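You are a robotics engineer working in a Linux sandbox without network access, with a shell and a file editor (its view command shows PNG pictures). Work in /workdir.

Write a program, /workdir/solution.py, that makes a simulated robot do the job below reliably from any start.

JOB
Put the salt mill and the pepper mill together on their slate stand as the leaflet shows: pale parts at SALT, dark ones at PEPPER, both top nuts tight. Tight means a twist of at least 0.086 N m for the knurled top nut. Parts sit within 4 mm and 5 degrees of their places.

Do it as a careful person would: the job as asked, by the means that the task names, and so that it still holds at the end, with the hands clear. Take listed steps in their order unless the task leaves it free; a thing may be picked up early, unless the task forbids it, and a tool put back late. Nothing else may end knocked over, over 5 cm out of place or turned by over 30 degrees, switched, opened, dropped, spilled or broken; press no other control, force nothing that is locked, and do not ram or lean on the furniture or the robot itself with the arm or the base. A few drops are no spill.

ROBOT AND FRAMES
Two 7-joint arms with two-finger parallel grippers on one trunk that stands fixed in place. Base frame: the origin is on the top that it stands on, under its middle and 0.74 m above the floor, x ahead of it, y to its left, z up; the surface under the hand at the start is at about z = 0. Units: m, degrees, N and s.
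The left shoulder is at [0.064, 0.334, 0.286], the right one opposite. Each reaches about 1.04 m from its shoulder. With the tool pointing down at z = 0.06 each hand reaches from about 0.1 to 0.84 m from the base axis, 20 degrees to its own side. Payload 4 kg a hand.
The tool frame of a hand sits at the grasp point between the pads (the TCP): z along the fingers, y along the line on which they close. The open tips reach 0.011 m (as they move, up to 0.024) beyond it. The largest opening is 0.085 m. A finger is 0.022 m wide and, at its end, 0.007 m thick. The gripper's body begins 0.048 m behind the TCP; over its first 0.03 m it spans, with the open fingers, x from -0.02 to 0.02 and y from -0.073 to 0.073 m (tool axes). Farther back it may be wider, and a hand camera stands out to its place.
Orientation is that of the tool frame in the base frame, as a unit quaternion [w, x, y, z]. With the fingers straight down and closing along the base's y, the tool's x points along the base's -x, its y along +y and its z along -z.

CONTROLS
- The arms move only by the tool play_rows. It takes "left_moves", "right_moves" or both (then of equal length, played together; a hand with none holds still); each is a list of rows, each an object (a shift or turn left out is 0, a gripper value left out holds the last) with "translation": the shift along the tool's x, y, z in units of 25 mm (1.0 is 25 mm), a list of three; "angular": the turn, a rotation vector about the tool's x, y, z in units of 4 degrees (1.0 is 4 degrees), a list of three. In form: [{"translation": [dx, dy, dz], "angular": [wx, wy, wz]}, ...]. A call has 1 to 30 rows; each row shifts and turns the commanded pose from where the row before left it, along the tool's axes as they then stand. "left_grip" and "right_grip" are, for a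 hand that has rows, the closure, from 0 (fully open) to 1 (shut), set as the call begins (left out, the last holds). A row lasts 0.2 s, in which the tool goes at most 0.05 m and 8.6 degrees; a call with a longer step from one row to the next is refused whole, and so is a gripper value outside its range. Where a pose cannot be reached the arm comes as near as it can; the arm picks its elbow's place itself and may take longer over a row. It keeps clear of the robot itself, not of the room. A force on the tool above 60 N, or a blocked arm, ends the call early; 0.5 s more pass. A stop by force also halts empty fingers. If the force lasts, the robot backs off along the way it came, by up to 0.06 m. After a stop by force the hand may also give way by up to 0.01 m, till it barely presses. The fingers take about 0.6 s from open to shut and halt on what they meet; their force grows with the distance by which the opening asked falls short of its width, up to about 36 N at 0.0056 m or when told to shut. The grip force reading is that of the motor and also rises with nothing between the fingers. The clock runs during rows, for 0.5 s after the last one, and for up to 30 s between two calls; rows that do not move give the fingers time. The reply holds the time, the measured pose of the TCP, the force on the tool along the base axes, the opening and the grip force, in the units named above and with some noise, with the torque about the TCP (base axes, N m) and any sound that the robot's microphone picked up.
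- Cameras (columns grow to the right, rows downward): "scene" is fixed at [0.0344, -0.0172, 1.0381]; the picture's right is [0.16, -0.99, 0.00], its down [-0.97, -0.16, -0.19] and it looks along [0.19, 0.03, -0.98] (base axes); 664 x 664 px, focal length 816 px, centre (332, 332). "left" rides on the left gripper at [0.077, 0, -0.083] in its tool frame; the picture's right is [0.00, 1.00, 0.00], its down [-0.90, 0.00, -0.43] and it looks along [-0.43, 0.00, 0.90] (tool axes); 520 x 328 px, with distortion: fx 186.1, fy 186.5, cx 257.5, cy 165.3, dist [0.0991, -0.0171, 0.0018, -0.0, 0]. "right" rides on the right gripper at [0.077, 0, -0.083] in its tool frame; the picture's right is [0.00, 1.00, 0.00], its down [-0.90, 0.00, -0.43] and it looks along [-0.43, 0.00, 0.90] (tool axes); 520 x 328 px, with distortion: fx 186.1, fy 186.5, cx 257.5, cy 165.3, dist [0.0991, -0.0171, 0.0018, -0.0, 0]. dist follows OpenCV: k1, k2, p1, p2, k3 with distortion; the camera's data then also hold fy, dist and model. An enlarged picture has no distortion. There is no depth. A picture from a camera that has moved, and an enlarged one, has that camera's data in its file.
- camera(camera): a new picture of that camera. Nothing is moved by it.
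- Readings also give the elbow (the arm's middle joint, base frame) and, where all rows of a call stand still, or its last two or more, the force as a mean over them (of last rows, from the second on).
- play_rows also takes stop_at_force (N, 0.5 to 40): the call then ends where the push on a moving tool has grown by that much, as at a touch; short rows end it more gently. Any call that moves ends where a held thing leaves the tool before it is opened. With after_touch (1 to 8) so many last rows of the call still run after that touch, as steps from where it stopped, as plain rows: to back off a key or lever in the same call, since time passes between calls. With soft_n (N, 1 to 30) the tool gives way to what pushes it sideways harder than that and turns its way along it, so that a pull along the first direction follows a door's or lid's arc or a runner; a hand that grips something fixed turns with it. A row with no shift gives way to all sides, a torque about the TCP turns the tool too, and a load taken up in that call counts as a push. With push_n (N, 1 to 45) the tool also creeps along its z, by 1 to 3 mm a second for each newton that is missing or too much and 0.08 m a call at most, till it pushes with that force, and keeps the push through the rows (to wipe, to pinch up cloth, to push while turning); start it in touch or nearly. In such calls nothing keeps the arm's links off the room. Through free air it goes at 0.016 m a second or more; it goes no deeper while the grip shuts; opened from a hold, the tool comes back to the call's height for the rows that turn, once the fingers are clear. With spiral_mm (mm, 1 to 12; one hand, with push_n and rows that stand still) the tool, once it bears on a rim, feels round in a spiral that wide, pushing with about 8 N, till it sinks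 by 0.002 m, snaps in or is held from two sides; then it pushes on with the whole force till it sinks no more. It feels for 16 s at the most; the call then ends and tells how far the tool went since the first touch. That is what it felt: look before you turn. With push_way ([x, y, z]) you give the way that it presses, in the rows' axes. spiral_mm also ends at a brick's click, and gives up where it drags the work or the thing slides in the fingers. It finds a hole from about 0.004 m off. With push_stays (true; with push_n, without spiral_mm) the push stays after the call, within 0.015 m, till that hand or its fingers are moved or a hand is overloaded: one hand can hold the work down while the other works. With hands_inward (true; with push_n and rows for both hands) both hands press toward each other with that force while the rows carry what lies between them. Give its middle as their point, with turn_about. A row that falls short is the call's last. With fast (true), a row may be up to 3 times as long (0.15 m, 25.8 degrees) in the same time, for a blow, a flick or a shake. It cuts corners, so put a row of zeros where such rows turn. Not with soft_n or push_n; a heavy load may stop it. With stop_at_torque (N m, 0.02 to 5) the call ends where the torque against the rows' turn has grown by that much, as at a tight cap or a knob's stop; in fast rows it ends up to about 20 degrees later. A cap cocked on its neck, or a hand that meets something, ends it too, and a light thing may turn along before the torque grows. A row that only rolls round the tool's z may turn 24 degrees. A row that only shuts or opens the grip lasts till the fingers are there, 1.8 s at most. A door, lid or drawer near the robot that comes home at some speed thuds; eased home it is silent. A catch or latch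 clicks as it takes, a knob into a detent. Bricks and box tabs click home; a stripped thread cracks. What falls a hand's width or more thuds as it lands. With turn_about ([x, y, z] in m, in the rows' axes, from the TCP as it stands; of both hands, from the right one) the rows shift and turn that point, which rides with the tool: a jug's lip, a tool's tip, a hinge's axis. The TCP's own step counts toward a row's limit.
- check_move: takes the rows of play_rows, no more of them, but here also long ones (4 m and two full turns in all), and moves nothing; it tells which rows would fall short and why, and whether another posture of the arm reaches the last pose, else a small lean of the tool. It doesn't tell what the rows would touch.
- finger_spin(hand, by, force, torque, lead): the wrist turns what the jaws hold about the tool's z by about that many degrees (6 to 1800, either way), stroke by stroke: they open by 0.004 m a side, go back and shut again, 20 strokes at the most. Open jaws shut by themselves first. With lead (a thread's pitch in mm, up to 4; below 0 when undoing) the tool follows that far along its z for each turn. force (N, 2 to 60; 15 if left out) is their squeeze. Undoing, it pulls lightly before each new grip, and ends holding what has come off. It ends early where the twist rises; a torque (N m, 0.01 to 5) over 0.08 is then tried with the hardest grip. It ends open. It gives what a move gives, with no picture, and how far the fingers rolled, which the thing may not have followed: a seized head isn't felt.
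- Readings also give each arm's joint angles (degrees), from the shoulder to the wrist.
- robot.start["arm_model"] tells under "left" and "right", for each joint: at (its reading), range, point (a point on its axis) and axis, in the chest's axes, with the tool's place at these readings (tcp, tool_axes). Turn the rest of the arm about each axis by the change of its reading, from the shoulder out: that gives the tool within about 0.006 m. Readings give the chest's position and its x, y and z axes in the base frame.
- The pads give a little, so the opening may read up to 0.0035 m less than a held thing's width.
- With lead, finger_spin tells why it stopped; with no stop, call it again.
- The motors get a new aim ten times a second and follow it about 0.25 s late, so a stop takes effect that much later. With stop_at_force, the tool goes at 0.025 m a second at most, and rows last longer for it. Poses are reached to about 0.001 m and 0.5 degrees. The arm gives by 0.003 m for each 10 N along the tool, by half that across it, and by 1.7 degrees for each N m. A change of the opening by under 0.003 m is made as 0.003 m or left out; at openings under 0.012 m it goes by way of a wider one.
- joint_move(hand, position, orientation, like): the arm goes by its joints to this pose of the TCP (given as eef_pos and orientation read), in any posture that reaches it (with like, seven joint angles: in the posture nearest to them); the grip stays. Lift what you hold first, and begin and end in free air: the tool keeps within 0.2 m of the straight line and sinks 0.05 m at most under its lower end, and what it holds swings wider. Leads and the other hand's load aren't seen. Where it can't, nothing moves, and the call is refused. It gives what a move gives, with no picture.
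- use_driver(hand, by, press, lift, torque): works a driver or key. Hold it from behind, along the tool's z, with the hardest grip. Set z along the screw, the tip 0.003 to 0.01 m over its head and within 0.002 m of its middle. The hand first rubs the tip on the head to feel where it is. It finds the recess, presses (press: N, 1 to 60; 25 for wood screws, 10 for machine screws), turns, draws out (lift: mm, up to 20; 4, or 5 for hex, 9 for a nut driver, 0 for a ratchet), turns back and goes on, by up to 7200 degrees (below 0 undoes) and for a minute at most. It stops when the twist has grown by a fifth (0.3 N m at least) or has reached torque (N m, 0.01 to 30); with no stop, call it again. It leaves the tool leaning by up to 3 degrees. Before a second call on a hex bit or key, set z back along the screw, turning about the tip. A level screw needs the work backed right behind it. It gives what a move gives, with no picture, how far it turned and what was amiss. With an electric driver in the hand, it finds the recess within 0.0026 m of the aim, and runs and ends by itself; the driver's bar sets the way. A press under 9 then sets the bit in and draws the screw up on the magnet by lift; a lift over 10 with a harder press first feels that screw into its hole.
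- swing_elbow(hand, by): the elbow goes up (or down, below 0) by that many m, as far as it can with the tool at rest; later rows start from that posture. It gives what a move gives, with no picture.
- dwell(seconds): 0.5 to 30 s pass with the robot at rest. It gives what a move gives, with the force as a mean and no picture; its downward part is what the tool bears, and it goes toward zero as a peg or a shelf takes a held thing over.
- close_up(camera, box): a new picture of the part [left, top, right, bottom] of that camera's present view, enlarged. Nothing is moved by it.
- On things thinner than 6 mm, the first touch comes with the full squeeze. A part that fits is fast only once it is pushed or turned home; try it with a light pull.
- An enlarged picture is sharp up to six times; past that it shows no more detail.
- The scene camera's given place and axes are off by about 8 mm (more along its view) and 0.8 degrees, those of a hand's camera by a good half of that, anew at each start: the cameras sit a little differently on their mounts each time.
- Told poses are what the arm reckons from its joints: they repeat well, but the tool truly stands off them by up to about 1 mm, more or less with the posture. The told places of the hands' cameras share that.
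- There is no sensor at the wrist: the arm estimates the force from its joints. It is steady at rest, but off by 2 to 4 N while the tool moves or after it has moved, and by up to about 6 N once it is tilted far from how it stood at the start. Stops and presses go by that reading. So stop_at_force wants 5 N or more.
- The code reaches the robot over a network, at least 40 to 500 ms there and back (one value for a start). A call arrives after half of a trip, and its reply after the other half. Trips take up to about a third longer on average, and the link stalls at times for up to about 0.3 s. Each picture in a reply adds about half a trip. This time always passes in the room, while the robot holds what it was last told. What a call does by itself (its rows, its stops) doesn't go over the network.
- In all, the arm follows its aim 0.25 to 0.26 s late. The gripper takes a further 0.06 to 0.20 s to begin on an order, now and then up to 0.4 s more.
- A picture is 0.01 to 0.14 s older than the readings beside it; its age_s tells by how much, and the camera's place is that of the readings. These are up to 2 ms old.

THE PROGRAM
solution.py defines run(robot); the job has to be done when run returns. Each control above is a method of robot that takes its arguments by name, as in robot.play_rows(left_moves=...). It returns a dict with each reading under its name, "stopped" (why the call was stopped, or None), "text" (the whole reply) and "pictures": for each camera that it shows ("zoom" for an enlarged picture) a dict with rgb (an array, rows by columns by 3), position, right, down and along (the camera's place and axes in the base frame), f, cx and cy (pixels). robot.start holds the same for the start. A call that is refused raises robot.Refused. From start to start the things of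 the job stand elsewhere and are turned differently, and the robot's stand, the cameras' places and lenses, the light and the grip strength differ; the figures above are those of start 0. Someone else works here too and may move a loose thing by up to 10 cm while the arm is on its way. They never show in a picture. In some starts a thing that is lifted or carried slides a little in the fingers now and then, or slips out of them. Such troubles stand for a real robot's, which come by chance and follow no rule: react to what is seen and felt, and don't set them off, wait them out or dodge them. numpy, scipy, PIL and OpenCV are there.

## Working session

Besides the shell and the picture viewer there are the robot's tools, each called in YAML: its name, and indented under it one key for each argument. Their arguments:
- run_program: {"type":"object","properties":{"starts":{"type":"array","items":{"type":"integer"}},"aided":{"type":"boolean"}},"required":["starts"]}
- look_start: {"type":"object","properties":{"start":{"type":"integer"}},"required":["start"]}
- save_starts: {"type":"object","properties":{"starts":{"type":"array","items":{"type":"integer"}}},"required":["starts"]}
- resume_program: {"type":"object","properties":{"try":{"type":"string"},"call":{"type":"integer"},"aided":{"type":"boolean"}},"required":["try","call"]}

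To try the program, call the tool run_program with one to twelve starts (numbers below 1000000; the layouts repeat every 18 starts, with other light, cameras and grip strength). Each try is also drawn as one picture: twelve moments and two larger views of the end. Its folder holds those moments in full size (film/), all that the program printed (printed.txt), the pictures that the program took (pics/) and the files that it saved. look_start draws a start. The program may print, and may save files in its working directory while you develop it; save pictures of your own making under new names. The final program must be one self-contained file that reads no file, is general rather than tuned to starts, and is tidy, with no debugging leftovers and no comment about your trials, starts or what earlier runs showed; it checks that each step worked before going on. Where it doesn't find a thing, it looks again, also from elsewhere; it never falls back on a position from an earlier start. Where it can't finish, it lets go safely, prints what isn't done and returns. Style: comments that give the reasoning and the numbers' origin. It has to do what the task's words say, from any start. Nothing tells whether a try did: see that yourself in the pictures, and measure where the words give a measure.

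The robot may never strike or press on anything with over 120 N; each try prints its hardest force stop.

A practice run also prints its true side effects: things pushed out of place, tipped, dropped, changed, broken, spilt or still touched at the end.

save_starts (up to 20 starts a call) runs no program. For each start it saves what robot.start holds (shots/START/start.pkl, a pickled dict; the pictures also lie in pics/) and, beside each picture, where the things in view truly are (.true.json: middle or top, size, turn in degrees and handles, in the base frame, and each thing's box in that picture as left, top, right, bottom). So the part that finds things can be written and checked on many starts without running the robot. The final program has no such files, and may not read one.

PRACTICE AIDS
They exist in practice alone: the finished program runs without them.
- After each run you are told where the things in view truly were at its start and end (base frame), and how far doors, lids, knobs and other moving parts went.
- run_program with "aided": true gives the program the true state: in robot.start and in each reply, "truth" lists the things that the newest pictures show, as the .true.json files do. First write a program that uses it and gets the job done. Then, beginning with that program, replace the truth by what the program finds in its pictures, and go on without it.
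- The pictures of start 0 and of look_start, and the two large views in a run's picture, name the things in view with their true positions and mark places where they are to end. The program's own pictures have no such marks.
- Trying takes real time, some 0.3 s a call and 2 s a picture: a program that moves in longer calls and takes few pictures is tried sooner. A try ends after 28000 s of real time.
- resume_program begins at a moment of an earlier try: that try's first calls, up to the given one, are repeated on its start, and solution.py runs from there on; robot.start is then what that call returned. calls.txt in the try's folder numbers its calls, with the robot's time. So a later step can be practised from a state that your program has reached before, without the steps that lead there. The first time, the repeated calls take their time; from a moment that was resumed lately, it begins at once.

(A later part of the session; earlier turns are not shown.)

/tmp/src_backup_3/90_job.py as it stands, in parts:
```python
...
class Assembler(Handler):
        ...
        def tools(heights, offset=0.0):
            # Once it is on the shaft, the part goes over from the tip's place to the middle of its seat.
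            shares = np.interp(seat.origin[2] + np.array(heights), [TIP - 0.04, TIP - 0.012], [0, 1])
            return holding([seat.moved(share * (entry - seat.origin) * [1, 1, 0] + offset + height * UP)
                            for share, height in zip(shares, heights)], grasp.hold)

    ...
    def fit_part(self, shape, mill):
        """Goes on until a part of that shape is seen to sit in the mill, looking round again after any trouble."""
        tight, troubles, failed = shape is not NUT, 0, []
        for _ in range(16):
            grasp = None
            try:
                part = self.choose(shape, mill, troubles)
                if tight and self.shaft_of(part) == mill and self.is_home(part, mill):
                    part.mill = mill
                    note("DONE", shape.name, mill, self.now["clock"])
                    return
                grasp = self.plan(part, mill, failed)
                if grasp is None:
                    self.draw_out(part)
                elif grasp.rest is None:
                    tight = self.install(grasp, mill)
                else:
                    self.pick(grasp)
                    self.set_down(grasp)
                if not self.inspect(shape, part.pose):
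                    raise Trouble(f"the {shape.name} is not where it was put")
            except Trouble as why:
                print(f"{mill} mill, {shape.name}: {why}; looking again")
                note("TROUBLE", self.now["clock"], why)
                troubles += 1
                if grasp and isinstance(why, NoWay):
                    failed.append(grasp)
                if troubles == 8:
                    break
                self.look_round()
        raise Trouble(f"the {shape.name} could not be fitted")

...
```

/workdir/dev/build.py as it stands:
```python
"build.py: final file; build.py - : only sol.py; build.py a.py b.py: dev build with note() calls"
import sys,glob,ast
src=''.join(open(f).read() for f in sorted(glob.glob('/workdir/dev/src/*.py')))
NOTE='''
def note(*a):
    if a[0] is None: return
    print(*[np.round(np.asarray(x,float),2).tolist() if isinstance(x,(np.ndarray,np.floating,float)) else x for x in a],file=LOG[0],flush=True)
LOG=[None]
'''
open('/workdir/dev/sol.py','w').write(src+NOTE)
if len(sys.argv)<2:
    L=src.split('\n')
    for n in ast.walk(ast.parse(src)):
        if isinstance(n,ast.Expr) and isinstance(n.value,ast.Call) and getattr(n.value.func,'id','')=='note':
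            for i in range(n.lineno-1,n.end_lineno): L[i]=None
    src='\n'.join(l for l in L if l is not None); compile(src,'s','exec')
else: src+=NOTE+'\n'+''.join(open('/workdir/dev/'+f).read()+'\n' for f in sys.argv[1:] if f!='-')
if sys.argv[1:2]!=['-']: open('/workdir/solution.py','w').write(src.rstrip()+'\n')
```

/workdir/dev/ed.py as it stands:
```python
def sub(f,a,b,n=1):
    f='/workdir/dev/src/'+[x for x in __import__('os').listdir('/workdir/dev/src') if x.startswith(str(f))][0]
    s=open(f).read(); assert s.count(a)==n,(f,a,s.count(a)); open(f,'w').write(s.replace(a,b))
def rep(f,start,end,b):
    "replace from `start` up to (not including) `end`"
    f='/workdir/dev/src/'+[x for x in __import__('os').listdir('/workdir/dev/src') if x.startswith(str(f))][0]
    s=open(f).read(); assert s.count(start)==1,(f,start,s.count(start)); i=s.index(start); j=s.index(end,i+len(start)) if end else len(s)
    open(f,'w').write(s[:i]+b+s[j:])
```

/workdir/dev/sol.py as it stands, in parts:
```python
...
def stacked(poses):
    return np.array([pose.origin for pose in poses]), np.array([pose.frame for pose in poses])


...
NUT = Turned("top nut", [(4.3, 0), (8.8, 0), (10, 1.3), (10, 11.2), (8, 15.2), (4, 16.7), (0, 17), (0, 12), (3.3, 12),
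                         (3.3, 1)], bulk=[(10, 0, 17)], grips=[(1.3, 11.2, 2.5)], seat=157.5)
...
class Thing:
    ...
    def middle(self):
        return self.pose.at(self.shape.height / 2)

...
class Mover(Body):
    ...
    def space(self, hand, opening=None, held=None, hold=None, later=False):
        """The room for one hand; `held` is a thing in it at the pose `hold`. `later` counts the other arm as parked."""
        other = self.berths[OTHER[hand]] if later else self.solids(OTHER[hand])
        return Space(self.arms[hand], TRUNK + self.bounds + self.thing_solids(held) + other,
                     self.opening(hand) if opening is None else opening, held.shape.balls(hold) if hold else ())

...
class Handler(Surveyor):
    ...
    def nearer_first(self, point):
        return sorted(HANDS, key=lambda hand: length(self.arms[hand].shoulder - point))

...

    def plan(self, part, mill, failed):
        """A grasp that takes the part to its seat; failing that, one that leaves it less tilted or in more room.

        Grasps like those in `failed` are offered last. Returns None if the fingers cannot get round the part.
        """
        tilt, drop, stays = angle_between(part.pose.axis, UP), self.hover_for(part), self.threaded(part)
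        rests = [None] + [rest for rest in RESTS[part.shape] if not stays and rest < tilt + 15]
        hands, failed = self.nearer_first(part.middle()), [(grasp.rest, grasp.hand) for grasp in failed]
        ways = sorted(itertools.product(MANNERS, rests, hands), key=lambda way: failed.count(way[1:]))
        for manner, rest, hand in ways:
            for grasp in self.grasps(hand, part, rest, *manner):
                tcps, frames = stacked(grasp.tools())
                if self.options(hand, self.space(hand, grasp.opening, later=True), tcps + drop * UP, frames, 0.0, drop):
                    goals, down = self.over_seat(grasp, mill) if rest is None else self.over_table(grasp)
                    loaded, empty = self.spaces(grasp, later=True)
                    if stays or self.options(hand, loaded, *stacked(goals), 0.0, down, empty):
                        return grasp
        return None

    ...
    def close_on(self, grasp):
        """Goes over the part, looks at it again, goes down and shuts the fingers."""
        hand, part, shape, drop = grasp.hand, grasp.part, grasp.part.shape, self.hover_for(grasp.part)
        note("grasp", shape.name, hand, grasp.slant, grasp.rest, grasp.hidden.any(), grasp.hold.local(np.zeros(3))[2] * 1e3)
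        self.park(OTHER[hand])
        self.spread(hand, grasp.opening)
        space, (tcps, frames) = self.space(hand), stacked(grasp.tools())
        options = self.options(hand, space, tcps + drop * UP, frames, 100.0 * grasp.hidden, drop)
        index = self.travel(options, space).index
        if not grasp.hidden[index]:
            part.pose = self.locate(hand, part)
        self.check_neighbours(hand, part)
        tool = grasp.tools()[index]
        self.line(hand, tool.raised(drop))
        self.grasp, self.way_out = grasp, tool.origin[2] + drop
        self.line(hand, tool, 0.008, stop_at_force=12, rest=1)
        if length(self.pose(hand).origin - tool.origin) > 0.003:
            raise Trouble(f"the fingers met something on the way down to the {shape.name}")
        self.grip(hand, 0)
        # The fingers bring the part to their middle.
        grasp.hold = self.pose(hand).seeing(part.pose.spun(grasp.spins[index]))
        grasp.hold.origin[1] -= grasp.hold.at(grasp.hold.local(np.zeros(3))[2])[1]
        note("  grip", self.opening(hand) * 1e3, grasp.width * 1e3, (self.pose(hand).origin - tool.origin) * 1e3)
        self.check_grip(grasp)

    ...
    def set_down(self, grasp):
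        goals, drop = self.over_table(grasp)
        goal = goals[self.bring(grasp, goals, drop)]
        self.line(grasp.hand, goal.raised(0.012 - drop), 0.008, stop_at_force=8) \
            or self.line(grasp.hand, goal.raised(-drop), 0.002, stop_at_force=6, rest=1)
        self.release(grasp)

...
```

View /workdir/v/m.png

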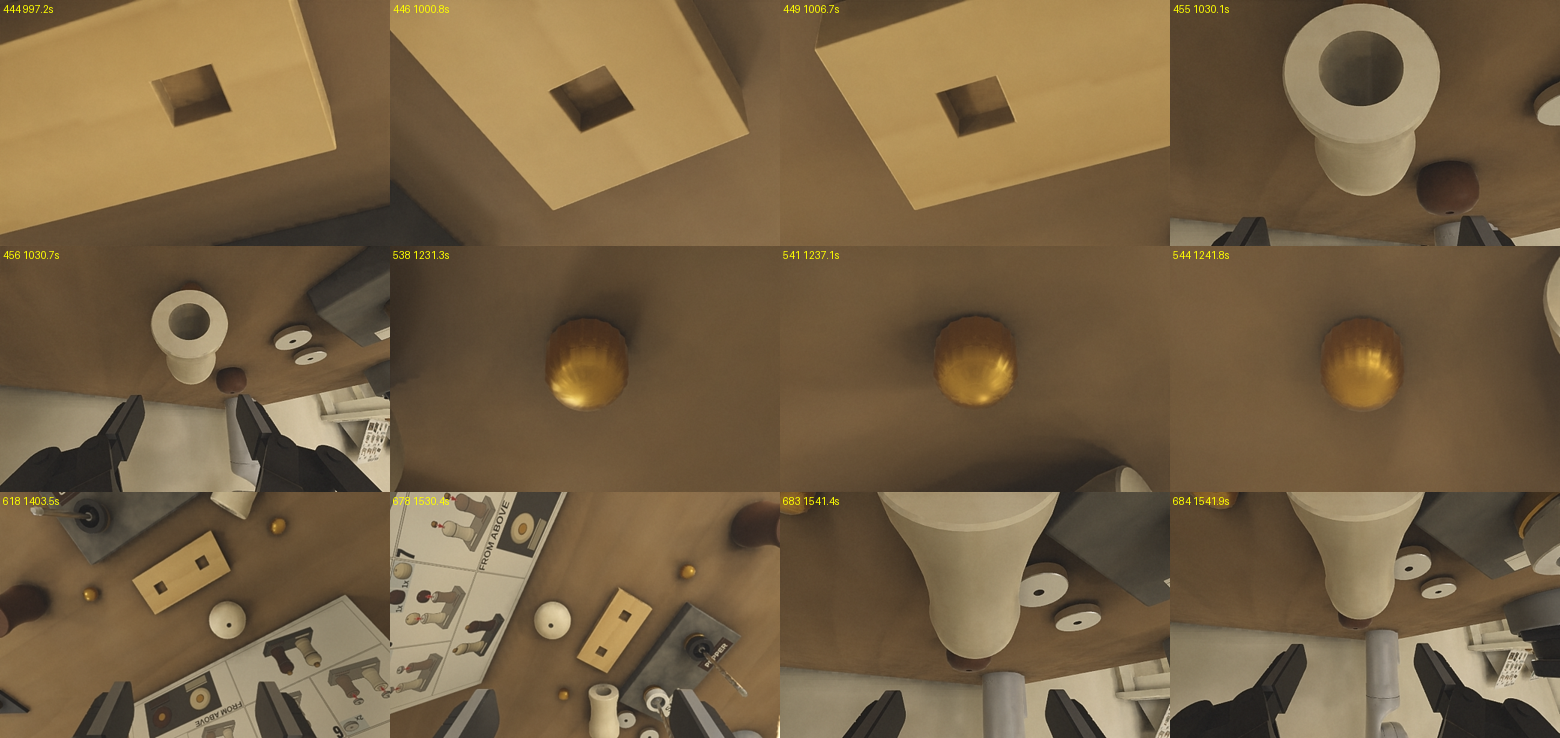

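```bash
cd /workdir/dev; python3 - <<'E'
from ed import *
sub('85',"space, (tcps, frames) = self.space(hand), stacked(grasp.tools())","space, (tcps, frames) = self.space(hand, grasp.opening), stacked(grasp.tools())")
sub('85',"def plan(self, part, mill, failed):","def plan(self, part, mill, tried):")
sub('85',"Grasps like those in `failed` are offered last.","Grasps like those in `tried` are offered last.")
sub('85',"hands, failed = self.nearer_first(part.middle()), [(grasp.rest, grasp.hand) for grasp in failed]","hands, tried = self.nearer_first(part.middle()), [(grasp.rest, grasp.hand) for grasp in tried]")
sub('85',"key=lambda way: failed.count(way[1:]))","key=lambda way: tried.count(way[1:]))")
sub('90','''        tight, troubles, failed = shape is not NUT, 0, []
        for _ in range(16):''','''        # So as not to go in circles: the grasps that found no way from where it lies, and those that only moved it.
        tight, troubles, blocked, used = shape is not NUT, 0, [], []
        for _ in range(30):''')
sub('90',"grasp = self.plan(part, mill, failed)","grasp, blocked_before = self.plan(part, mill, blocked + used), blocked")
sub('90',"grasp, blocked_before = self.plan(part, mill, blocked + used), blocked","grasp = self.plan(part, mill, blocked + used)")
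sub('90','''                    self.set_down(grasp)
                if not self.inspect''','''                    self.set_down(grasp)
                    used.append(grasp)
                blocked = []
                if not self.inspect''')
sub('90','''                if grasp and isinstance(why, NoWay):
                    failed.append(grasp)
                if troubles == 8:''','''                if not isinstance(why, NoWay):
                    blocked, used = [], []
                elif grasp:
                    blocked.append(grasp)
                if troubles == 12:''')
E
sed -n '/def fit_part/,/could not be fitted/p' src/90_job.py; cat t3.py; cat fake.py | head -60
```

```text
    def fit_part(self, shape, mill):
        """Goes on until a part of that shape is seen to sit in the mill, looking round again after any trouble."""
        # So as not to go in circles: the grasps that found no way from where it lies, and those that only moved it.
        tight, troubles, blocked, used = shape is not NUT, 0, [], []
        for _ in range(30):
            grasp = None
            try:
                part = self.choose(shape, mill, troubles)
                if tight and self.shaft_of(part) == mill and self.is_home(part, mill):
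                    part.mill = mill
                    note("DONE", shape.name, mill, self.now["clock"])
                    return
                grasp = self.plan(part, mill, blocked + used)
                if grasp is None:
                    self.draw_out(part)
                elif grasp.rest is None:
                    tight = self.install(grasp, mill)
                else:
                    self.pick(grasp)
                    self.set_down(grasp)
                    used.append(grasp)
                blocked = []
                if not self.inspect(shape, part.pose):
                    raise Trouble(f"the {shape.name} is not where it was put")
            except Trouble as why:
                print(f"{mill} mill, {shape.name}: {why}; looking again")
                note("TROUBLE", self.now["clock"], why)
                troubles += 1
                if not isinstance(why, NoWay):
                    blocked, used = [], []
                elif grasp:
                    blocked.append(grasp)
                if troubles == 12:
                    break
                self.look_round()
        raise Trouble(f"the {shape.name} could not be fitted")
"planning stress test: a part in an odd pose at a random place, at the stage where it is needed"
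from f3 import *
import io,contextlib
def stage(n,shape):
    r=F(n); j=r.job=J(r); j.log=[]; j.load(); j.fence()
    for h in HANDS: j.line(h,j.aim[h].raised(0.37-j.aim[h].origin[2]),0.03)
    for h in HANDS: j.park(h)
    for sh in PARTS[:PARTS.index(shape)]:
        for p,m in zip(j.parts(sh),MILLS): p.mill=m; p.pose=j.seat(None,sh,m)
    return j
def spy(j):
    tr=j.travel; j.where=[]
    def travel(o,*a):
        try: return tr(o,*a)
        except NoWay: j.where=[sys._getframe(k).f_code.co_name for k in(1,2,3)]+[str(len(o))]+([str(j.joints(o[0].hand).round()),str(o[0].q.round())] if o else []); raise
    j.travel=travel
def scatter(j,part,tilt,rng):
    while True:
        a=rng.random(); base=part.pose.origin*(1-a)+a*j.stand.pose.origin; spot=(base+rng.normal(0,0.05,3))*[1,1,0]
        pose=part.shape.resting(tilt,rng.uniform(0,360)).moved(spot)
        b=part.shape.balls(pose)
        sol_=TRUNK+j.fixed+j.bounds[2:]+[s for t in j.things if t is not part for s in t.solids()]
        if spot[0]>-0.04 and gap(sol_,b[None,:,:3],b[:,3]*0.9)[0]>0.0: return pose
if __name__=='__main__':
  rng=np.random.default_rng(int(sys.argv[2]))
  for shape,tilt in eval(sys.argv[1]):
    out=[]; t=time.time()
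    for k in range(int(sys.argv[3])):
        n=int(rng.integers(16)); j=stage(n,shape); part=j.loose(shape)[0]; part.pose=levelled(shape,scatter(j,part,tilt,rng))
        c=part.middle(); j.sides=min(j.sides[0],c[1]-.06),max(j.sides[1],c[1]+.06); j.fence()
        j.look_round=lambda:(j.let_go(),(j.grasp is None and len(j.loose(shape))<2 and j.inspect(shape,j.last.pose)),j.survey()); spy(j); j.choose=lambda sh,m,a:[p for p in j.loose(sh) if p is not other][0]; other=j.loose(shape)[1]
        try:
            with contextlib.redirect_stdout(io.StringIO()) as f: j.fit_part(shape,'salt')
            out.append(','.join(x[3:] for x in j.log))
        except Trouble as w:
            if os.environ.get('W'): out.append('<'+' '.join(j.where)+'>')
            d=j.stand.pose.local(c); out.append(','.join(x[3:] for x in j.log[:4])+f'FAIL({n}:{c[0]*1e3:.0f},{d[0]*1e3:.0f},{d[1]*1e3:.0f} {f.getvalue().split(": ")[-1][-32:-16]})')
    print(shape.name,tilt,round(time.time()-t),' '.join(out),flush=True)
"kinematic stand-in for planning tests"
from sol import *
import pickle,json,glob
class Fake:
    class Refused(Exception): pass
    def __init__(s,n):
        s.start=pickle.load(open(f'/workdir/shots/{n}/start.pkl','rb'))
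        s.start['truth']=[t for f in glob.glob(f'/workdir/shots/{n}/pics/*.true.json') for t in json.load(open(f))['things']]
        s.now={k:v for k,v in s.start.items() if k not in('pictures','arm_model')}; s.A={h:Arm(s.start,h) for h in HANDS}; s.calls=0; s.aim={}
        for h in HANDS:
            w,x,y,z=s.now[h+'_orientation']; s.aim[h]=Pose(s.now[h+'_eef_pos'],Rotation.from_quat([x,y,z,w]).as_matrix())
    def put(s,h,q,P):
        q,m=s.A[h].track(q,P.origin,P.frame,5); q=q[0]
        if m[0]>0.002 or s.A[h].slack(q)<0: print('FAKE miss',m,q.round())
        x,y,z,w=Rotation.from_matrix(P.frame).as_quat(); s.aim[h]=P
        s.now={**s.now,h+'_joint angles':list(q),h+'_eef_pos':list(P.origin),h+'_orientation':[w,x,y,z]}
    def joint_move(s,hand,position,orientation,like):
        w,x,y,z=orientation; s.calls+=1; d=np.abs(np.array(like)-s.now[hand+'_joint angles']).max()
        s.put(hand,np.array(like),Pose(position,Rotation.from_quat([x,y,z,w]).as_matrix())); s.now['clock']+=max(2,d/20); return s.now
    def play_rows(s,**k):
        s.calls+=1
        for h in HANDS:
            for r in k.get(h+'_moves',[]):
                t,a=np.array(r.get('translation',[0,0,0]))*.025,np.array(r.get('angular',[0,0,0]))*4
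                assert length(t)<=0.05 and (length(a)<=8.6 or length(a[:2])<1e-6 and abs(a[2])<=24),(t,a)
                s.put(h,np.array(s.now[h+'_joint angles']),s.aim[h].carrying(Pose(t,turn(np.radians(a))))); s.now['clock']+=.2
            if h+'_grip' in k: s.now={**s.now,h+'_opening':0.085*(1-k[h+'_grip'])}
        return s.now
    def close_up(s,camera,box):
        c=dict(s.start['pictures'][camera]); c['rgb']=c['rgb'][:40,:60]; return {'pictures':{'zoom':c}}
```

```bash
cd /workdir/dev; python3 build.py k.py; (W=1 timeout 560 python3 t3.py "[(BARREL,90),(BARREL,180),(HEAD,180),(HEAD,100)]" 11 12 > /tmp/a.txt 2>&1 &  W=1 timeout 560 python3 t3.py "[(SPINDLE,96),(RING,90),(PLATE,180),(NUT,90),(NUT,180)]" 12 12 > /tmp/b.txt 2>&1; wait); cut -c1-700 /tmp/a.txt /tmp/b.txt
```

```text
barrel 90 68 l-80 l-45 l-45 r-75 l55 r-55 l-90 l-45 l-45 l-45 l85 r-90
barrel 180 93 l-135>90,l-45 l-135>90,l-50 l-135>90,l-70 r-135>90,l-45 l-135>90,l-45 l-135>90,l-90 r-135>90,r-55 l-135>90,r-55 l-135>90,l-55 l-135>90,l-80 r-135>90,l-55 l-135>90,l-45
head 180 67 r125>70,r-20 l-150>100BT,r60 r125>70,r0 r125>70,r0 draw,r125>70,r-20 r125>70,r0 r125>70,r-30 r125>70,r0 l-130>70,r-20 r125>70,r0 r125>70,r-10 r125>70,l0
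head 100 59 r-50 r-50 r65 r-65 l-75 draw,l-80 r100>45,l-20 r50 r-65 l-75 r-50 r50
spindle 96 259 r50 <> draw,draw,draw,drawFAIL(4:292,44,117 annot be reached) l-50 r60 l-50 r-105>96,l50 r-75 l-85,l-45 l60 r-50 l-50 l60
grinding ring 90 151 r-100>90,r-65 l60 l95>90,r-45 draw,draw,l-70,r-90>90,l35 draw,r50 draw,r-90>90T,r-55 r45 l65 r-45 draw,r-95>90,r-45 l90>90,r-45 r-60
drive plate 180 85 l-145>90,l-45 l-145>90,l-75 l-150>90,r90 l-145>90,l-45 l-145>90,l-65 l-145>90,r-65 l-145>90,r-45 l-145>90,l-65 l-145>90,l-45 l-145>90,l-45 l-145>90,l-75 r-145>90,l-80
```

```bash
cd /workdir/dev; cp sol.py /tmp/sol_bg.py; (W=1 nice -n 19 timeout 2400 python3 t3.py "[(SPINDLE,96),(SPINDLE,96),(NUT,90),(NUT,180)]" 13 20 > /tmp/b.txt 2>&1 &) ; sleep 5
```

```text
(no output)
```

run_program:
  starts: [102,106,107,108,109,110]

```text
start 102: the program ran to its end; ended at 1428 s after 507 calls; force stops 0; side effects: none; picture: runs/031_start102/film.png
truly, at the start (base frame, m): mill spindle middle [0.103, 0.046, 0.069], turned 135.0 degrees; salt grinding ring middle [0.139, -0.136, 0.007], turned 70.0 degrees; salt mill barrel middle [0.328, 0.149, 0.046], turned 21.0 degrees; drive plate middle [0.189, 0.061, 0.006], turned 160.0 degrees; salt mill head middle [0.467, -0.063, 0.02], turned 80.0 degrees; mill spindle middle [0.473, -0.176, 0.069], turned 57.0 degrees; pepper grinding ring middle [0.064, -0.203, 0.007], turned 71.0 degrees; pepper mill barrel middle [0.289, -0.318, 0.046], turned 126.0 degrees; drive plate middle [0.254, 0.049, 0.006], turned 85.0 degrees; pepper mill head middle [0.237, 0.173, 0.02], turned 18.0 degrees; knurled top nut middle [0.383, 0.058, 0.009], turned -143.0 degrees; knurled top nut middle [0.328, -0.225, 0.009],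 turned -40.0 degrees; leaflet middle [0.624, -0.098, 0.133], turned -89.0 degrees; spindle block middle [0.373, -0.09, 0.009], turned -90.0 degrees; slate mill stand middle [0.248, -0.09, 0.018], turned -90.0 degrees
truly, at the end (base frame, m): salt mill barrel middle [0.256, -0.036, 0.072], turned 18.0 degrees; salt mill head middle [0.256, -0.035, 0.138], turned 76.0 degrees; mill spindle middle [0.256, -0.145, 0.098], turned 87.0 degrees; pepper mill barrel middle [0.256, -0.146, 0.072], turned -167.0 degrees; drive plate middle [0.256, -0.035, 0.12], turned 88.0 degrees; pepper mill head middle [0.255, -0.145, 0.138], turned 15.0 degrees; knurled top nut middle [0.256, -0.035, 0.166], turned -172.0 degrees; knurled top nut middle [0.256, -0.145, 0.166], turned -77.0 degrees; star face plate middle [0.348, -0.548, 0.01], turned -54.0 degrees
undone [] clock 1427.5 cpu 71.804376419 rss 359

start 106: the program ran to its end; ended at 3128 s after 1453 calls; force stops 0; side effects: none; picture: runs/031_start106/film.png
truly, at the start (base frame, m): mill spindle middle [0.213, 0.249, 0.069], turned 86.0 degrees; salt grinding ring middle [0.14, 0.083, 0.007], turned 73.0 degrees; salt mill barrel middle [0.383, 0.355, 0.046], turned 164.0 degrees; drive plate middle [0.067, 0.073, 0.006], turned 62.0 degrees; salt mill head middle [0.259, -0.074, 0.02], turned -164.0 degrees; mill spindle middle [0.364, 0.0, 0.069], turned 13.0 degrees; pepper grinding ring middle [-0.001, 0.237, 0.007], turned 114.0 degrees; pepper mill barrel middle [0.356, -0.082, 0.046], turned 77.0 degrees; drive plate middle [0.138, -0.041, 0.006], turned 150.0 degrees; pepper mill head middle [0.21, 0.366, 0.02], turned -89.0 degrees; knurled top nut middle [0.299, 0.344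, 0.009], turned 117.0 degrees; knurled top nut middle [0.417, -0.146, 0.009], turned -84.0 degrees; spindle block middle [0.373, 0.11, 0.009], turned -90.0 degrees; leaflet middle [0.575, 0.093, 0.133], turned -91.0 degrees; slate mill stand middle [0.248, 0.11, 0.018], turned -90.0 degrees; star face plate middle [0.348, -0.347, 0.01], turned -54.0 degrees
truly, at the end (base frame, m): salt mill barrel middle [0.256, 0.165, 0.072], turned 178.0 degrees; salt mill head middle [0.256, 0.166, 0.138], turned -164.0 degrees; pepper mill barrel middle [0.257, 0.055, 0.072], turned 77.0 degrees; pepper mill head middle [0.256, 0.056, 0.138], turned -164.0 degrees; knurled top nut middle [0.256, 0.165, 0.166], turned 85.0 degrees; knurled top nut middle [0.417, -0.146, 0.009], turned -84.0 degrees; star face plate middle [0.348, -0.347, 0.01], turned -54.0 degrees; leaflet middle [0.627, -0.58, 0.133], turned -90.0 degrees; leaflet middle [0.575, 0.093, 0.133], turned -91.0 degrees
pepper mill, grinding ring: the grinding ring is not in the fingers; looking again
salt mill, drive plate: play_rows was refused: row 1 steps farther than a row can; nothing moved; looking again
salt mill, top nut: the top nut cannot be reached; looking again
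salt mill, top nut: the top nut cannot be reached; looking again
salt mill, top nut: the top nut cannot be reached; looking again
salt mill, top nut: the top nut cannot be reached; looking again
salt mill, top nut: the top nut cannot be reached; looking again
salt mill, top nut: the top nut cannot be reached; looking again
salt mill, top nut: the top nut cannot be reached; looking again
salt mill, top nut: the top nut cannot be reached; looking again
salt mill, top nut: the top nut cannot be reached; looking again
salt mill, top nut: the top nut cannot be reached; looking again
salt mill, top nut: the top nut cannot be reached; looking again
salt mill, top nut: the top nut cannot be reached; looking again
Stopped: the top nut could not be fitted.
undone ['top nut of the salt mill', 'top nut of the pepper mill'] clock 3127.7 cpu 345.860009391 rss 415

start 107: the program ran to its end; ended at 1810 s after 681 calls; force stops 0; side effects: none; picture: runs/031_start107/film.png
truly, at the start (base frame, m): mill spindle middle [0.447, -0.224, 0.069], turned 67.0 degrees; salt grinding ring middle [0.114, -0.026, 0.007], turned 29.0 degrees; salt mill barrel middle [0.223, 0.337, 0.046], turned 59.0 degrees; drive plate middle [0.215, 0.198, 0.006], turned -112.0 degrees; salt mill head middle [0.299, -0.238, 0.02], turned 79.0 degrees; mill spindle middle [0.388, -0.15, 0.069], turned 21.0 degrees; pepper grinding ring middle [0.147, 0.098, 0.007], turned 138.0 degrees; pepper mill barrel middle [0.305, -0.144, 0.046], turned -29.0 degrees; drive plate middle [0.083, -0.106, 0.006], turned 27.0 degrees; pepper mill head middle [0.401, 0.245, 0.02], turned 73.0 degrees; knurled top nut middle [0.329, 0.298, 0.009], turned -145.0 degrees; knurled top nut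 middle [0.15, -0.093, 0.009], turned -170.0 degrees; spindle block middle [0.373, 0.01, 0.009], turned -90.0 degrees; slate mill stand middle [0.248, 0.01, 0.018], turned -90.0 degrees; leaflet middle [0.618, 0.054, 0.133], turned -89.0 degrees
truly, at the end (base frame, m): salt mill barrel middle [0.256, 0.066, 0.072], turned 8.0 degrees; salt mill head middle [0.256, 0.065, 0.138], turned 74.0 degrees; pepper mill barrel middle [0.257, -0.045, 0.072], turned -33.0 degrees; pepper mill head middle [0.257, -0.045, 0.138], turned 65.0 degrees; knurled top nut middle [0.256, -0.045, 0.166], turned 126.0 degrees; knurled top nut middle [0.256, 0.065, 0.166], turned 157.0 degrees; star face plate middle [0.348, -0.447, 0.01], turned -54.0 degrees
salt mill, top nut: there is no free way; looking again
salt mill, top nut: there is no free way; looking again
undone [] clock 1810.2 cpu 127.226768789 rss 396

start 108: the program ran to its end; ended at 1890 s after 719 calls; force stops 0; side effects: none; picture: runs/031_start108/film.png
truly, at the start (base frame, m): mill spindle middle [0.464, -0.029, 0.046], turned 83.0 degrees; salt grinding ring middle [0.315, -0.239, 0.007], turned -28.0 degrees; salt mill barrel middle [0.236, 0.261, 0.046], turned -121.0 degrees; drive plate middle [0.263, 0.164, 0.006], turned 172.0 degrees; salt mill head middle [0.406, -0.207, 0.02], turned -28.0 degrees; mill spindle middle [0.051, 0.109, 0.069], turned 74.0 degrees; pepper grinding ring middle [0.097, 0.003, 0.007], turned -3.0 degrees; pepper mill barrel middle [0.202, -0.241, 0.046], turned 94.0 degrees; drive plate middle [0.324, -0.161, 0.006], turned 89.0 degrees; pepper mill head middle [0.375, 0.216, 0.02], turned -66.0 degrees; knurled top nut middle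 [0.277, -0.012, 0.009], turned 66.0 degrees; knurled top nut middle [0.156, -0.179, 0.009], turned 15.0 degrees; spindle block middle [0.369, -0.008, 0.009], turned -99.0 degrees; leaflet middle [0.571, 0.04, 0.133], turned -88.0 degrees; slate mill stand middle [0.198, -0.04, 0.018], turned -90.0 degrees
truly, at the end (base frame, m): mill spindle middle [0.206, -0.095, 0.098], turned -95.0 degrees; salt mill barrel middle [0.206, 0.014, 0.072], turned -132.0 degrees; salt mill head middle [0.207, 0.014, 0.138], turned -40.0 degrees; pepper mill barrel middle [0.206, -0.096, 0.072], turned 149.0 degrees; pepper mill head middle [0.206, -0.094, 0.138], turned -70.0 degrees; knurled top nut middle [0.206, 0.015, 0.166], turned 24.0 degrees; knurled top nut middle [0.206, -0.095, 0.166], turned -14.0 degrees; star face plate middle [0.298, -0.498, 0.01], turned -54.0 degrees
pepper mill, grinding ring: the grinding ring is not in the fingers; looking again
undone [] clock 1889.7 cpu 138.324135301 rss 400

start 109: the program ran to its end; ended at 2107 s after 871 calls; force stops 0; side effects: none; picture: runs/031_start109/film.png
truly, at the start (base frame, m): mill spindle middle [0.48, 0.162, 0.069], turned 157.0 degrees; salt grinding ring middle [0.093, -0.034, 0.007], turned 49.0 degrees; salt mill barrel middle [0.37, 0.295, 0.046], turned -96.0 degrees; drive plate middle [0.416, 0.121, 0.006], turned -145.0 degrees; salt mill head middle [0.459, -0.214, 0.02], turned 160.0 degrees; mill spindle middle [0.203, 0.267, 0.069], turned 178.0 degrees; pepper grinding ring middle [0.107, 0.044, 0.007], turned 44.0 degrees; pepper mill barrel middle [0.271, -0.206, 0.046], turned 155.0 degrees; drive plate middle [0.094, -0.17, 0.006], turned -79.0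 degrees; pepper mill head middle [0.311, 0.192, 0.02], turned 79.0 degrees; knurled top nut middle [0.119, 0.119, 0.009], turned -137.0 degrees; knurled top nut middle [0.384, -0.084, 0.009], turned 176.0 degrees; leaflet middle [0.626, -0.041, 0.133], turned -90.0 degrees; spindle block middle [0.373, 0.01, 0.009], turned -90.0 degrees; slate mill stand middle [0.248, 0.01, 0.018], turned -90.0 degrees
truly, at the end (base frame, m): mill spindle middle [0.256, 0.065, 0.098], turned -178.0 degrees; salt grinding ring middle [0.093, -0.034, 0.007], turned 49.0 degrees; salt mill barrel middle [0.37, 0.295, 0.046], turned -96.0 degrees; drive plate middle [0.416, 0.121, 0.006], turned -145.0 degrees; salt mill head middle [0.459, -0.214, 0.02], turned 160.0 degrees; mill spindle middle [0.239, 0.105, 0.03], turned 179.0 degrees; pepper grinding ring middle [0.107, 0.044, 0.007], turned 44.0 degrees; pepper mill barrel middle [0.271, -0.206, 0.046], turned 155.0 degrees; drive plate middle [0.094, -0.17, 0.006], turned -79.0 degrees; pepper mill head middle [0.311, 0.192, 0.02], turned 79.0 degrees; knurled top nut middle [0.119, 0.119, 0.009], turned -137.0 degrees; knurled top nut middle [0.384, -0.084, 0.009], turned 176.0 degrees; star face plate middle [0.348, -0.448, 0.01], turned -54.0 degrees
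salt mill, spindle: stopped in row 11 (left hand): the held thing left the tool; the commanded pose is now the measured one; looking again
pepper mill, spindle: the spindle cannot be reached; looking again
pepper mill, spindle: the spindle cannot be reached; looking again
pepper mill, spindle: the spindle cannot be reached; looking again
pepper mill, spindle: the spindle cannot be reached; looking again
pepper mill, spindle: the spindle cannot be reached; looking again
pepper mill, spindle: the spindle cannot be reached; looking again
pepper mill, spindle: the spindle cannot be reached; looking again
pepper mill, spindle: the spindle cannot be reached; looking again
pepper mill, spindle: the spindle cannot be reached; looking again
pepper mill, spindle: the spindle cannot be reached; looking again
pepper mill, spindle: the spindle cannot be reached; looking again
pepper mill, spindle: the spindle cannot be reached; looking again
Stopped: the spindle could not be fitted.
undone ['spindle of the pepper mill', 'grinding ring of the salt mill', 'grinding ring of the pepper mill', 'barrel of the salt mill', 'barrel of the pepper mill', 'drive plate of the salt mill', 'drive plate of the pepper mill', 'head of the salt mill', 'head of the pepper mill', 'top nut of the salt mill', 'top nut of the pepper mill'] clock 2107.1 cpu 486.258613929 rss 407

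start 110: the program ran to its end; ended at 2340 s after 966 calls; force stops 0; side effects: none; picture: runs/031_start110/film.png
truly, at the start (base frame, m): mill spindle middle [0.329, -0.228, 0.069], turned 8.0 degrees; salt grinding ring middle [0.045, -0.212, 0.007], turned 99.0 degrees; salt mill barrel middle [0.252, 0.095, 0.046], turned 106.0 degrees; drive plate middle [0.154, 0.001, 0.006], turned 54.0 degrees; salt mill head middle [0.244, -0.334, 0.02], turned 71.0 degrees; mill spindle middle [0.449, -0.111, 0.069], turned 166.0 degrees; pepper grinding ring middle [0.194, 0.221, 0.007], turned -117.0 degrees; pepper mill barrel middle [0.443, -0.246, 0.046], turned -15.0 degrees; drive plate middle [0.146, -0.163, 0.006], turned -119.0 degrees; pepper mill head middle [0.383, 0.201, 0.02], turned 64.0 degrees; knurled top nut middle [0.393, 0.113, 0.009], turned 54.0 degrees; knurled top nut middle [0.221, -0.238, 0.009], turned 68.0 degrees; spindle block middle [0.373, -0.09, 0.009], turned -90.0 degrees; slate mill stand middle [0.248, -0.09, 0.018], turned -90.0 degrees; leaflet middle [0.608, -0.099, 0.133], turned -86.0 degrees
truly, at the end (base frame, m): salt mill barrel middle [0.255, -0.036, 0.072], turned 100.0 degrees; salt mill head middle [0.256, -0.035, 0.138], turned -123.0 degrees; mill spindle middle [0.256, -0.035, 0.098], turned 177.0 degrees; pepper mill barrel middle [0.256, -0.145, 0.072], turned -5.0 degrees; pepper mill head middle [0.255, -0.145, 0.138], turned 60.0 degrees; knurled top nut middle [0.256, -0.035, 0.166], turned 20.0 degrees; knurled top nut middle [0.256, -0.145, 0.166], turned -60.0 degrees; star face plate middle [0.348, -0.548, 0.01], turned -54.0 degrees
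salt mill, head: the head is no longer where it was; looking again
pepper mill, top nut: stopped in row 5 (left hand): the held thing left the tool; the commanded pose is now the measured one; looking again
pepper mill, top nut: the top nut is not where it was put; looking again
pepper mill, top nut: the top nut is not in the fingers; looking again
undone [] clock 2340.1 cpu 214.887580549 rss 413
```

```bash
cd /workdir/runs; cut -c1-900 /tmp/b.txt; echo == 106; n=$(grep -n "DONE head pepper" 031_start106/notes.txt | cut -d: -f1); tail -n +$n 031_start106/notes.txt | head -24 | cut -c1-220; grep -B7 -A1 "farther" 031_start106/notes.txt | cut -c1-220; echo == 107; grep -B3 "TROUBLE" 031_start107/notes.txt | cut -c1-220; grep -E "POSTURE|REFUSED|RETRACE" 031_start1*/notes.txt | cut -c1-240
```

```text
spindle 96 806 <> draw,draw,draw,drawFAIL(14:318,70,-79 annot be reached) r-85,l35 l-50 r-125>96,r-65 r50 l-125>96,r-50 r50 l-70 r-125>96,l-90 l-65,l0 r-50 l50 l-70,l0 r-70 l-50 <> draw,draw,draw,drawFAIL(11:426,178,37 annot be reached) r50 <> draw,draw,draw,drawFAIL(6:305,57,73 annot be reached) l50 r-70,l-10
spindle 96 325 r-50 r-50 <park survey <lambda> 206 [ -3.  66. -16.  88. -38.  85. 151.] [ -2.   1.   0.  89.  -0.  91. 122.]> l-75FAIL(2:293,45,-165 ng again
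  only ) r-95>96,r-50 l-95>96,r-50 l-50 r-50 r-50 l-55 r-50 r-90,r0 r-50 l-50 r100>96,l50 l-50 r-75 r-55 r-95>96,r-50 r-90,l0 l-70,l0
top nut 90 201 l-65>0,r0 draw,draw,r-65>0T,r0 r-45>0T,r0 l-45>0,l0 r105>90,l-65>0,l0 l-45>0,l0 l90>90,l-65>0,l0 l50>0,l0 l100>90,r-90>90,l35>0,l0 r90>90,l-90>90,l-45>0,l0 l-50>0,l0 l-65>0,l0 l-65>0,l0 <> r90>90,l-90>90,r-90>90,l-90>90FAIL(0:291,93,23 ) l-45>0,l0 l90>90,l-65>0,l0 l-75>90,l45>0,l0 r-45>0,l0 l-45>0,l0 l-45>0,l0
top nut 180 218 l-135>90,l45>0,l0 l-135>90,l-45>0,l0 <> draw,draw,draw,drawFAIL(0:122,-76,-10 annot be reached) l-135>90,l-45>0,l0 r-140>90,l-65>0,l0 r-135>90,r-65>0,l0 r-145>90,l-65>0,l0 l-135>90,l30>0,r0 r-135>90,r45>0,l0 r-135>90,l-50>0,l0 r-135>90,l30>0,r0 r-135>90,r-65>0,r0 draw,l-135>90,l-45>0,l0 l-135>90,l-45>0,l0 r-145>90,l-65>0,l0 l-150>90,l-40>0,l0 l-135>90,r50>0,l0 l-135>90,l45>0,l0 l-135>90,l-65>0,l0 r-135>90,r-65>0,r0
== 106
DONE head pepper 1562.7
grasp top nut left 0 None False 26.77
pick top nut left [-0.46, 0.82, 0.1] 0.95 1.0
  grip 20.0 20.0 [-0.18, 0.37, -0.18]
  held [0.08, -0.36, -0.0] [0.07, -0.26] 0.83 [-0.35, -0.36, 1.47] [0.3, 3.63] 0.95
  tip [0.06, 0.94, -0.0] 0.9 [0.42, 3.09, 117.08]
  down [0.0, 0.0] -1.27 [1.7, 2.2, 0.4] False
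  spin None 900.0 [4.18, 4.64, -1.9] 3.87
  spin None 900.0 [-0.52, -1.26, -4.2] 1.57
  spin the twist at the wrist rose to the torque asked for 389.0 [-0.02, -0.56, -5.3] 0.47
  spin the twist at the wrist rose to the torque asked for 11.0 [0.18, -1.06, -5.6] 0.17
inspect top nut [-0.21, 2.19, -0.86] 0.8 1.0 [(11, 0.83), (2, 0.82), (21, 0.79)]
  home? [-1.41, 2.77, -0.8] 10.87
TROUBLE 1802.4 the top nut cannot be reached
still stand 0.89 0.44
still leaflet 0.76 0.74
still block 0.9 1.0
still top nut 0.81 1.0
still top nut 0.85 1.0
  home? [-1.41, 2.77, -0.8] 10.87
TROUBLE 1935.6 the top nut cannot be reached
still stand 0.9 0.44
still leaflet 0.79 1.0
still block 0.92 1.0
  down [0.31, -1.16] 43.81 [-2.7, -0.1, 2.8] True
  down [-0.31, 1.16] 42.79 [-1.8, 0.1, 1.2] True
  down [1.16, -0.31] 43.1 [-2.6, 0.0, 1.2] True
  down [-1.16, 0.31] 42.39 [-0.9, 0.9, 1.8] True
  held [-1.54, -0.25, -0.32] [0.03, -3.12] 0.71 [-1.1, -0.11, -1.44] [0.83, -11.77] 0.92
  tip [-1.69, -1.11, -0.01] 0.87 [0.42, 3.09, 117.08]
  down [0.0, 0.0] 68.98 [-2.2, 0.6, -1.8] False
TROUBLE 1016.9 play_rows was refused: row 1 steps farther than a row can; nothing moved
still stand 0.88 0.33
== 107
grasp top nut left 0 None False 26.77
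pick top nut left [-1.19, -0.6, -0.79] 0.94 1.0
  grip 19.8 20.0 [-0.59, 0.21, -0.08]
TROUBLE 1017.5 there is no free way
--
grasp top nut left 0 None False 26.77
pick top nut left [0.22, 0.97, 1.47] 0.96 1.0
  grip 20.1 20.0 [-0.76, 0.21, -0.16]
TROUBLE 1157.9 there is no free way
031_start110/notes.txt:REFUSED [-112.8, -42.1, -9.0, 109.8, 14.8, 102.8, 37.5] [-136.45, -44.5, 8.24, 130.3, 33.97, 102.28, 24.9] joint_move was refused: it found no way there; nothing moved
```

```bash
cd /workdir/runs; echo == 109; grep -B4 -A16 "left the tool" 031_start109/notes.txt | cut -c1-200; grep -A12 "DONE spindle salt" 031_start109/notes.txt | cut -c1-200 | head -3; echo == 110;  n=$(grep -n "DONE top nut salt" 031_start110/notes.txt | cut -d: -f1); tail -n +$n 031_start110/notes.txt | grep -v "^still\|before" | cut -c1-200
```

```text
== 109
pick spindle left [-0.74, -0.17, -0.13] 0.9 1.0
still barrel 0.98 0.33
still head 0.93 0.49
  grip 5.5 5.8 [-0.1, 0.2, -0.09]
TROUBLE 315.8 stopped in row 11 (left hand): the held thing left the tool; the commanded pose is now the measured one
still stand 0.82 1.0
still leaflet 0.76 0.75
still block 0.87 1.0
still barrel 0.89 1.0
still barrel 0.77 1.0
still head 0.58 1.0
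still head 0.87 1.0
still spindle 0.74 1.0
still grinding ring 0.76 1.0
still grinding ring 0.77 1.0
still drive plate 0.77 1.0
still drive plate 0.78 1.0
still top nut 0.74 1.0
still top nut 0.82 1.0
likely spindle [239.68, 106.66, 30.42] 77.03 0.54
inspect spindle [-1.47, -1.8, -1.19] 0.65 1.0 [(75, 0.67), (75, 0.66), (80, 0.58), (73, 0.55), (69, 0.51)]
DONE spindle salt 562.3
TROUBLE 562.3 the spindle cannot be reached
still stand 0.85 0.83
== 110
DONE top nut salt 1397.2
grasp top nut left 0 None False 26.77
pick top nut left [0.79, -0.15, -0.07] 0.91 1.0
  grip 20.1 20.0 [0.09, -0.06, -0.01]
TROUBLE 1413.8 stopped in row 5 (left hand): the held thing left the tool; the commanded pose is now the measured one
REFUSED [-112.8, -42.1, -9.0, 109.8, 14.8, 102.8, 37.5] [-136.45, -44.5, 8.24, 130.3, 33.97, 102.28, 24.9] joint_move was refused: it found no way there; nothing moved
likely top nut [265.31, -212.83, 8.17] 12.82 0.69
inspect top nut [-1.0, 0.5, 1.55] 0.63 1.0 [(104, 0.73), (89, 0.69), (152, 0.69), (57, 0.67), (11, 0.65)]
  drawn right [-0.87, -0.49, 0.0] [-0.29, 0.17, -0.94] [0.17, 0.6, -1.35] [3.3, -2.4, -0.2] None
inspect top nut [0.52, 0.47, -0.27] 0.0 1.0 [(95, 0.19), (2, 0.18), (31, 0.15), (146, 0.14), (128, 0.12)]
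TROUBLE 1620.9 the top nut is not where it was put
likely top nut [249.67, -220.39, 11.9] 16.57 0.92
inspect top nut [0.96, 0.04, 0.32] 0.78 1.0 [(177, 0.87), (21, 0.85), (19, 0.84), (16, 0.8), (171, 0.7)]
grasp top nut right -130 90 False -9.56
pick top nut right [-0.33, 0.62, 0.0] 0.95 1.0
  grip 20.1 20.0 [0.39, 0.28, 0.29]
inspect top nut [-0.68, 1.75, -3.59] 0.82 1.0 [(90, 0.84), (13, 0.67), (74, 0.65), (90, 0.62), (152, 0.61)]
grasp top nut left -90 90 False 6.25
pick top nut left [0.04, -1.5, 0.0] 0.82 1.0
  grip 20.1 20.0 [-0.47, -0.05, 0.22]
TROUBLE 1841.2 the top nut is not in the fingers
likely top nut [361.13, -304.93, 9.36] 22.13 0.77
inspect top nut [-0.56, 0.84, 1.36] 0.63 1.0 [(85, 0.8), (177, 0.67), (36, 0.67), (95, 0.66), (161, 0.66)]
grasp top nut right -90 90 False 6.25
pick top nut right [0.11, -0.7, 0.0] 0.71 1.0
  grip 19.5 20.0 [0.5, 0.21, -0.37]
inspect top nut [0.93, 0.9, -0.85] 0.84 1.0 [(90, 0.86), (94, 0.83), (153, 0.73), (32, 0.71), (58, 0.71)]
grasp top nut left -100 90 False 3.03
pick top nut left [-0.54, -0.39, 0.0] 0.9 1.0
  grip 20.1 20.0 [0.13, 0.08, -0.17]
inspect top nut [0.29, -0.37, -0.32] 0.87 1.0 [(89, 0.89), (35, 0.72), (55, 0.69), (98, 0.69), (163, 0.68)]
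grasp top nut left -45 0 False 22.88
pick top nut left [-0.96, 0.26, 0.0] 0.82 1.0
  grip 20.1 20.0 [0.03, 0.18, 0.03]
inspect top nut [-0.48, 0.68, -3.02] 0.87 1.0 [(1, 0.89), (6, 0.88), (17, 0.85), (158, 0.72), (172, 0.68)]
grasp top nut right 0 None False 26.77
pick top nut right [-0.03, 0.1, 0.1] 0.91 1.0
  grip 19.5 20.0 [0.44, 0.11, 0.35]
  held [-0.28, -0.42, -0.0] [0.19, -1.09] 0.78 [-1.43, -0.32, 2.03] [0.31, -0.25] 0.86
  tip [-0.36, -0.12, -0.0] 0.91 [0.39, 0.25, 117.93]
  down [0.0, 0.0] -1.83 [2.2, -1.0, 3.8] False
  spin None 900.0 [-0.35, 0.3, -3.1] 3.3
  spin None 900.0 [0.75, -1.0, -6.0] 0.4
  spin the twist at the wrist rose to the torque asked for 399.0 [0.35, -0.0, -8.0] -1.6
  spin the twist at the wrist rose to the torque asked for 8.0 [0.25, -0.3, -6.8] -0.4
inspect top nut [-0.19, 0.25, -0.21] 0.88 1.0 [(1, 0.9), (5, 0.88), (19, 0.8)]
  home? [-0.13, 0.07, -0.21] 0.0
DONE top nut pepper 2334.2
```

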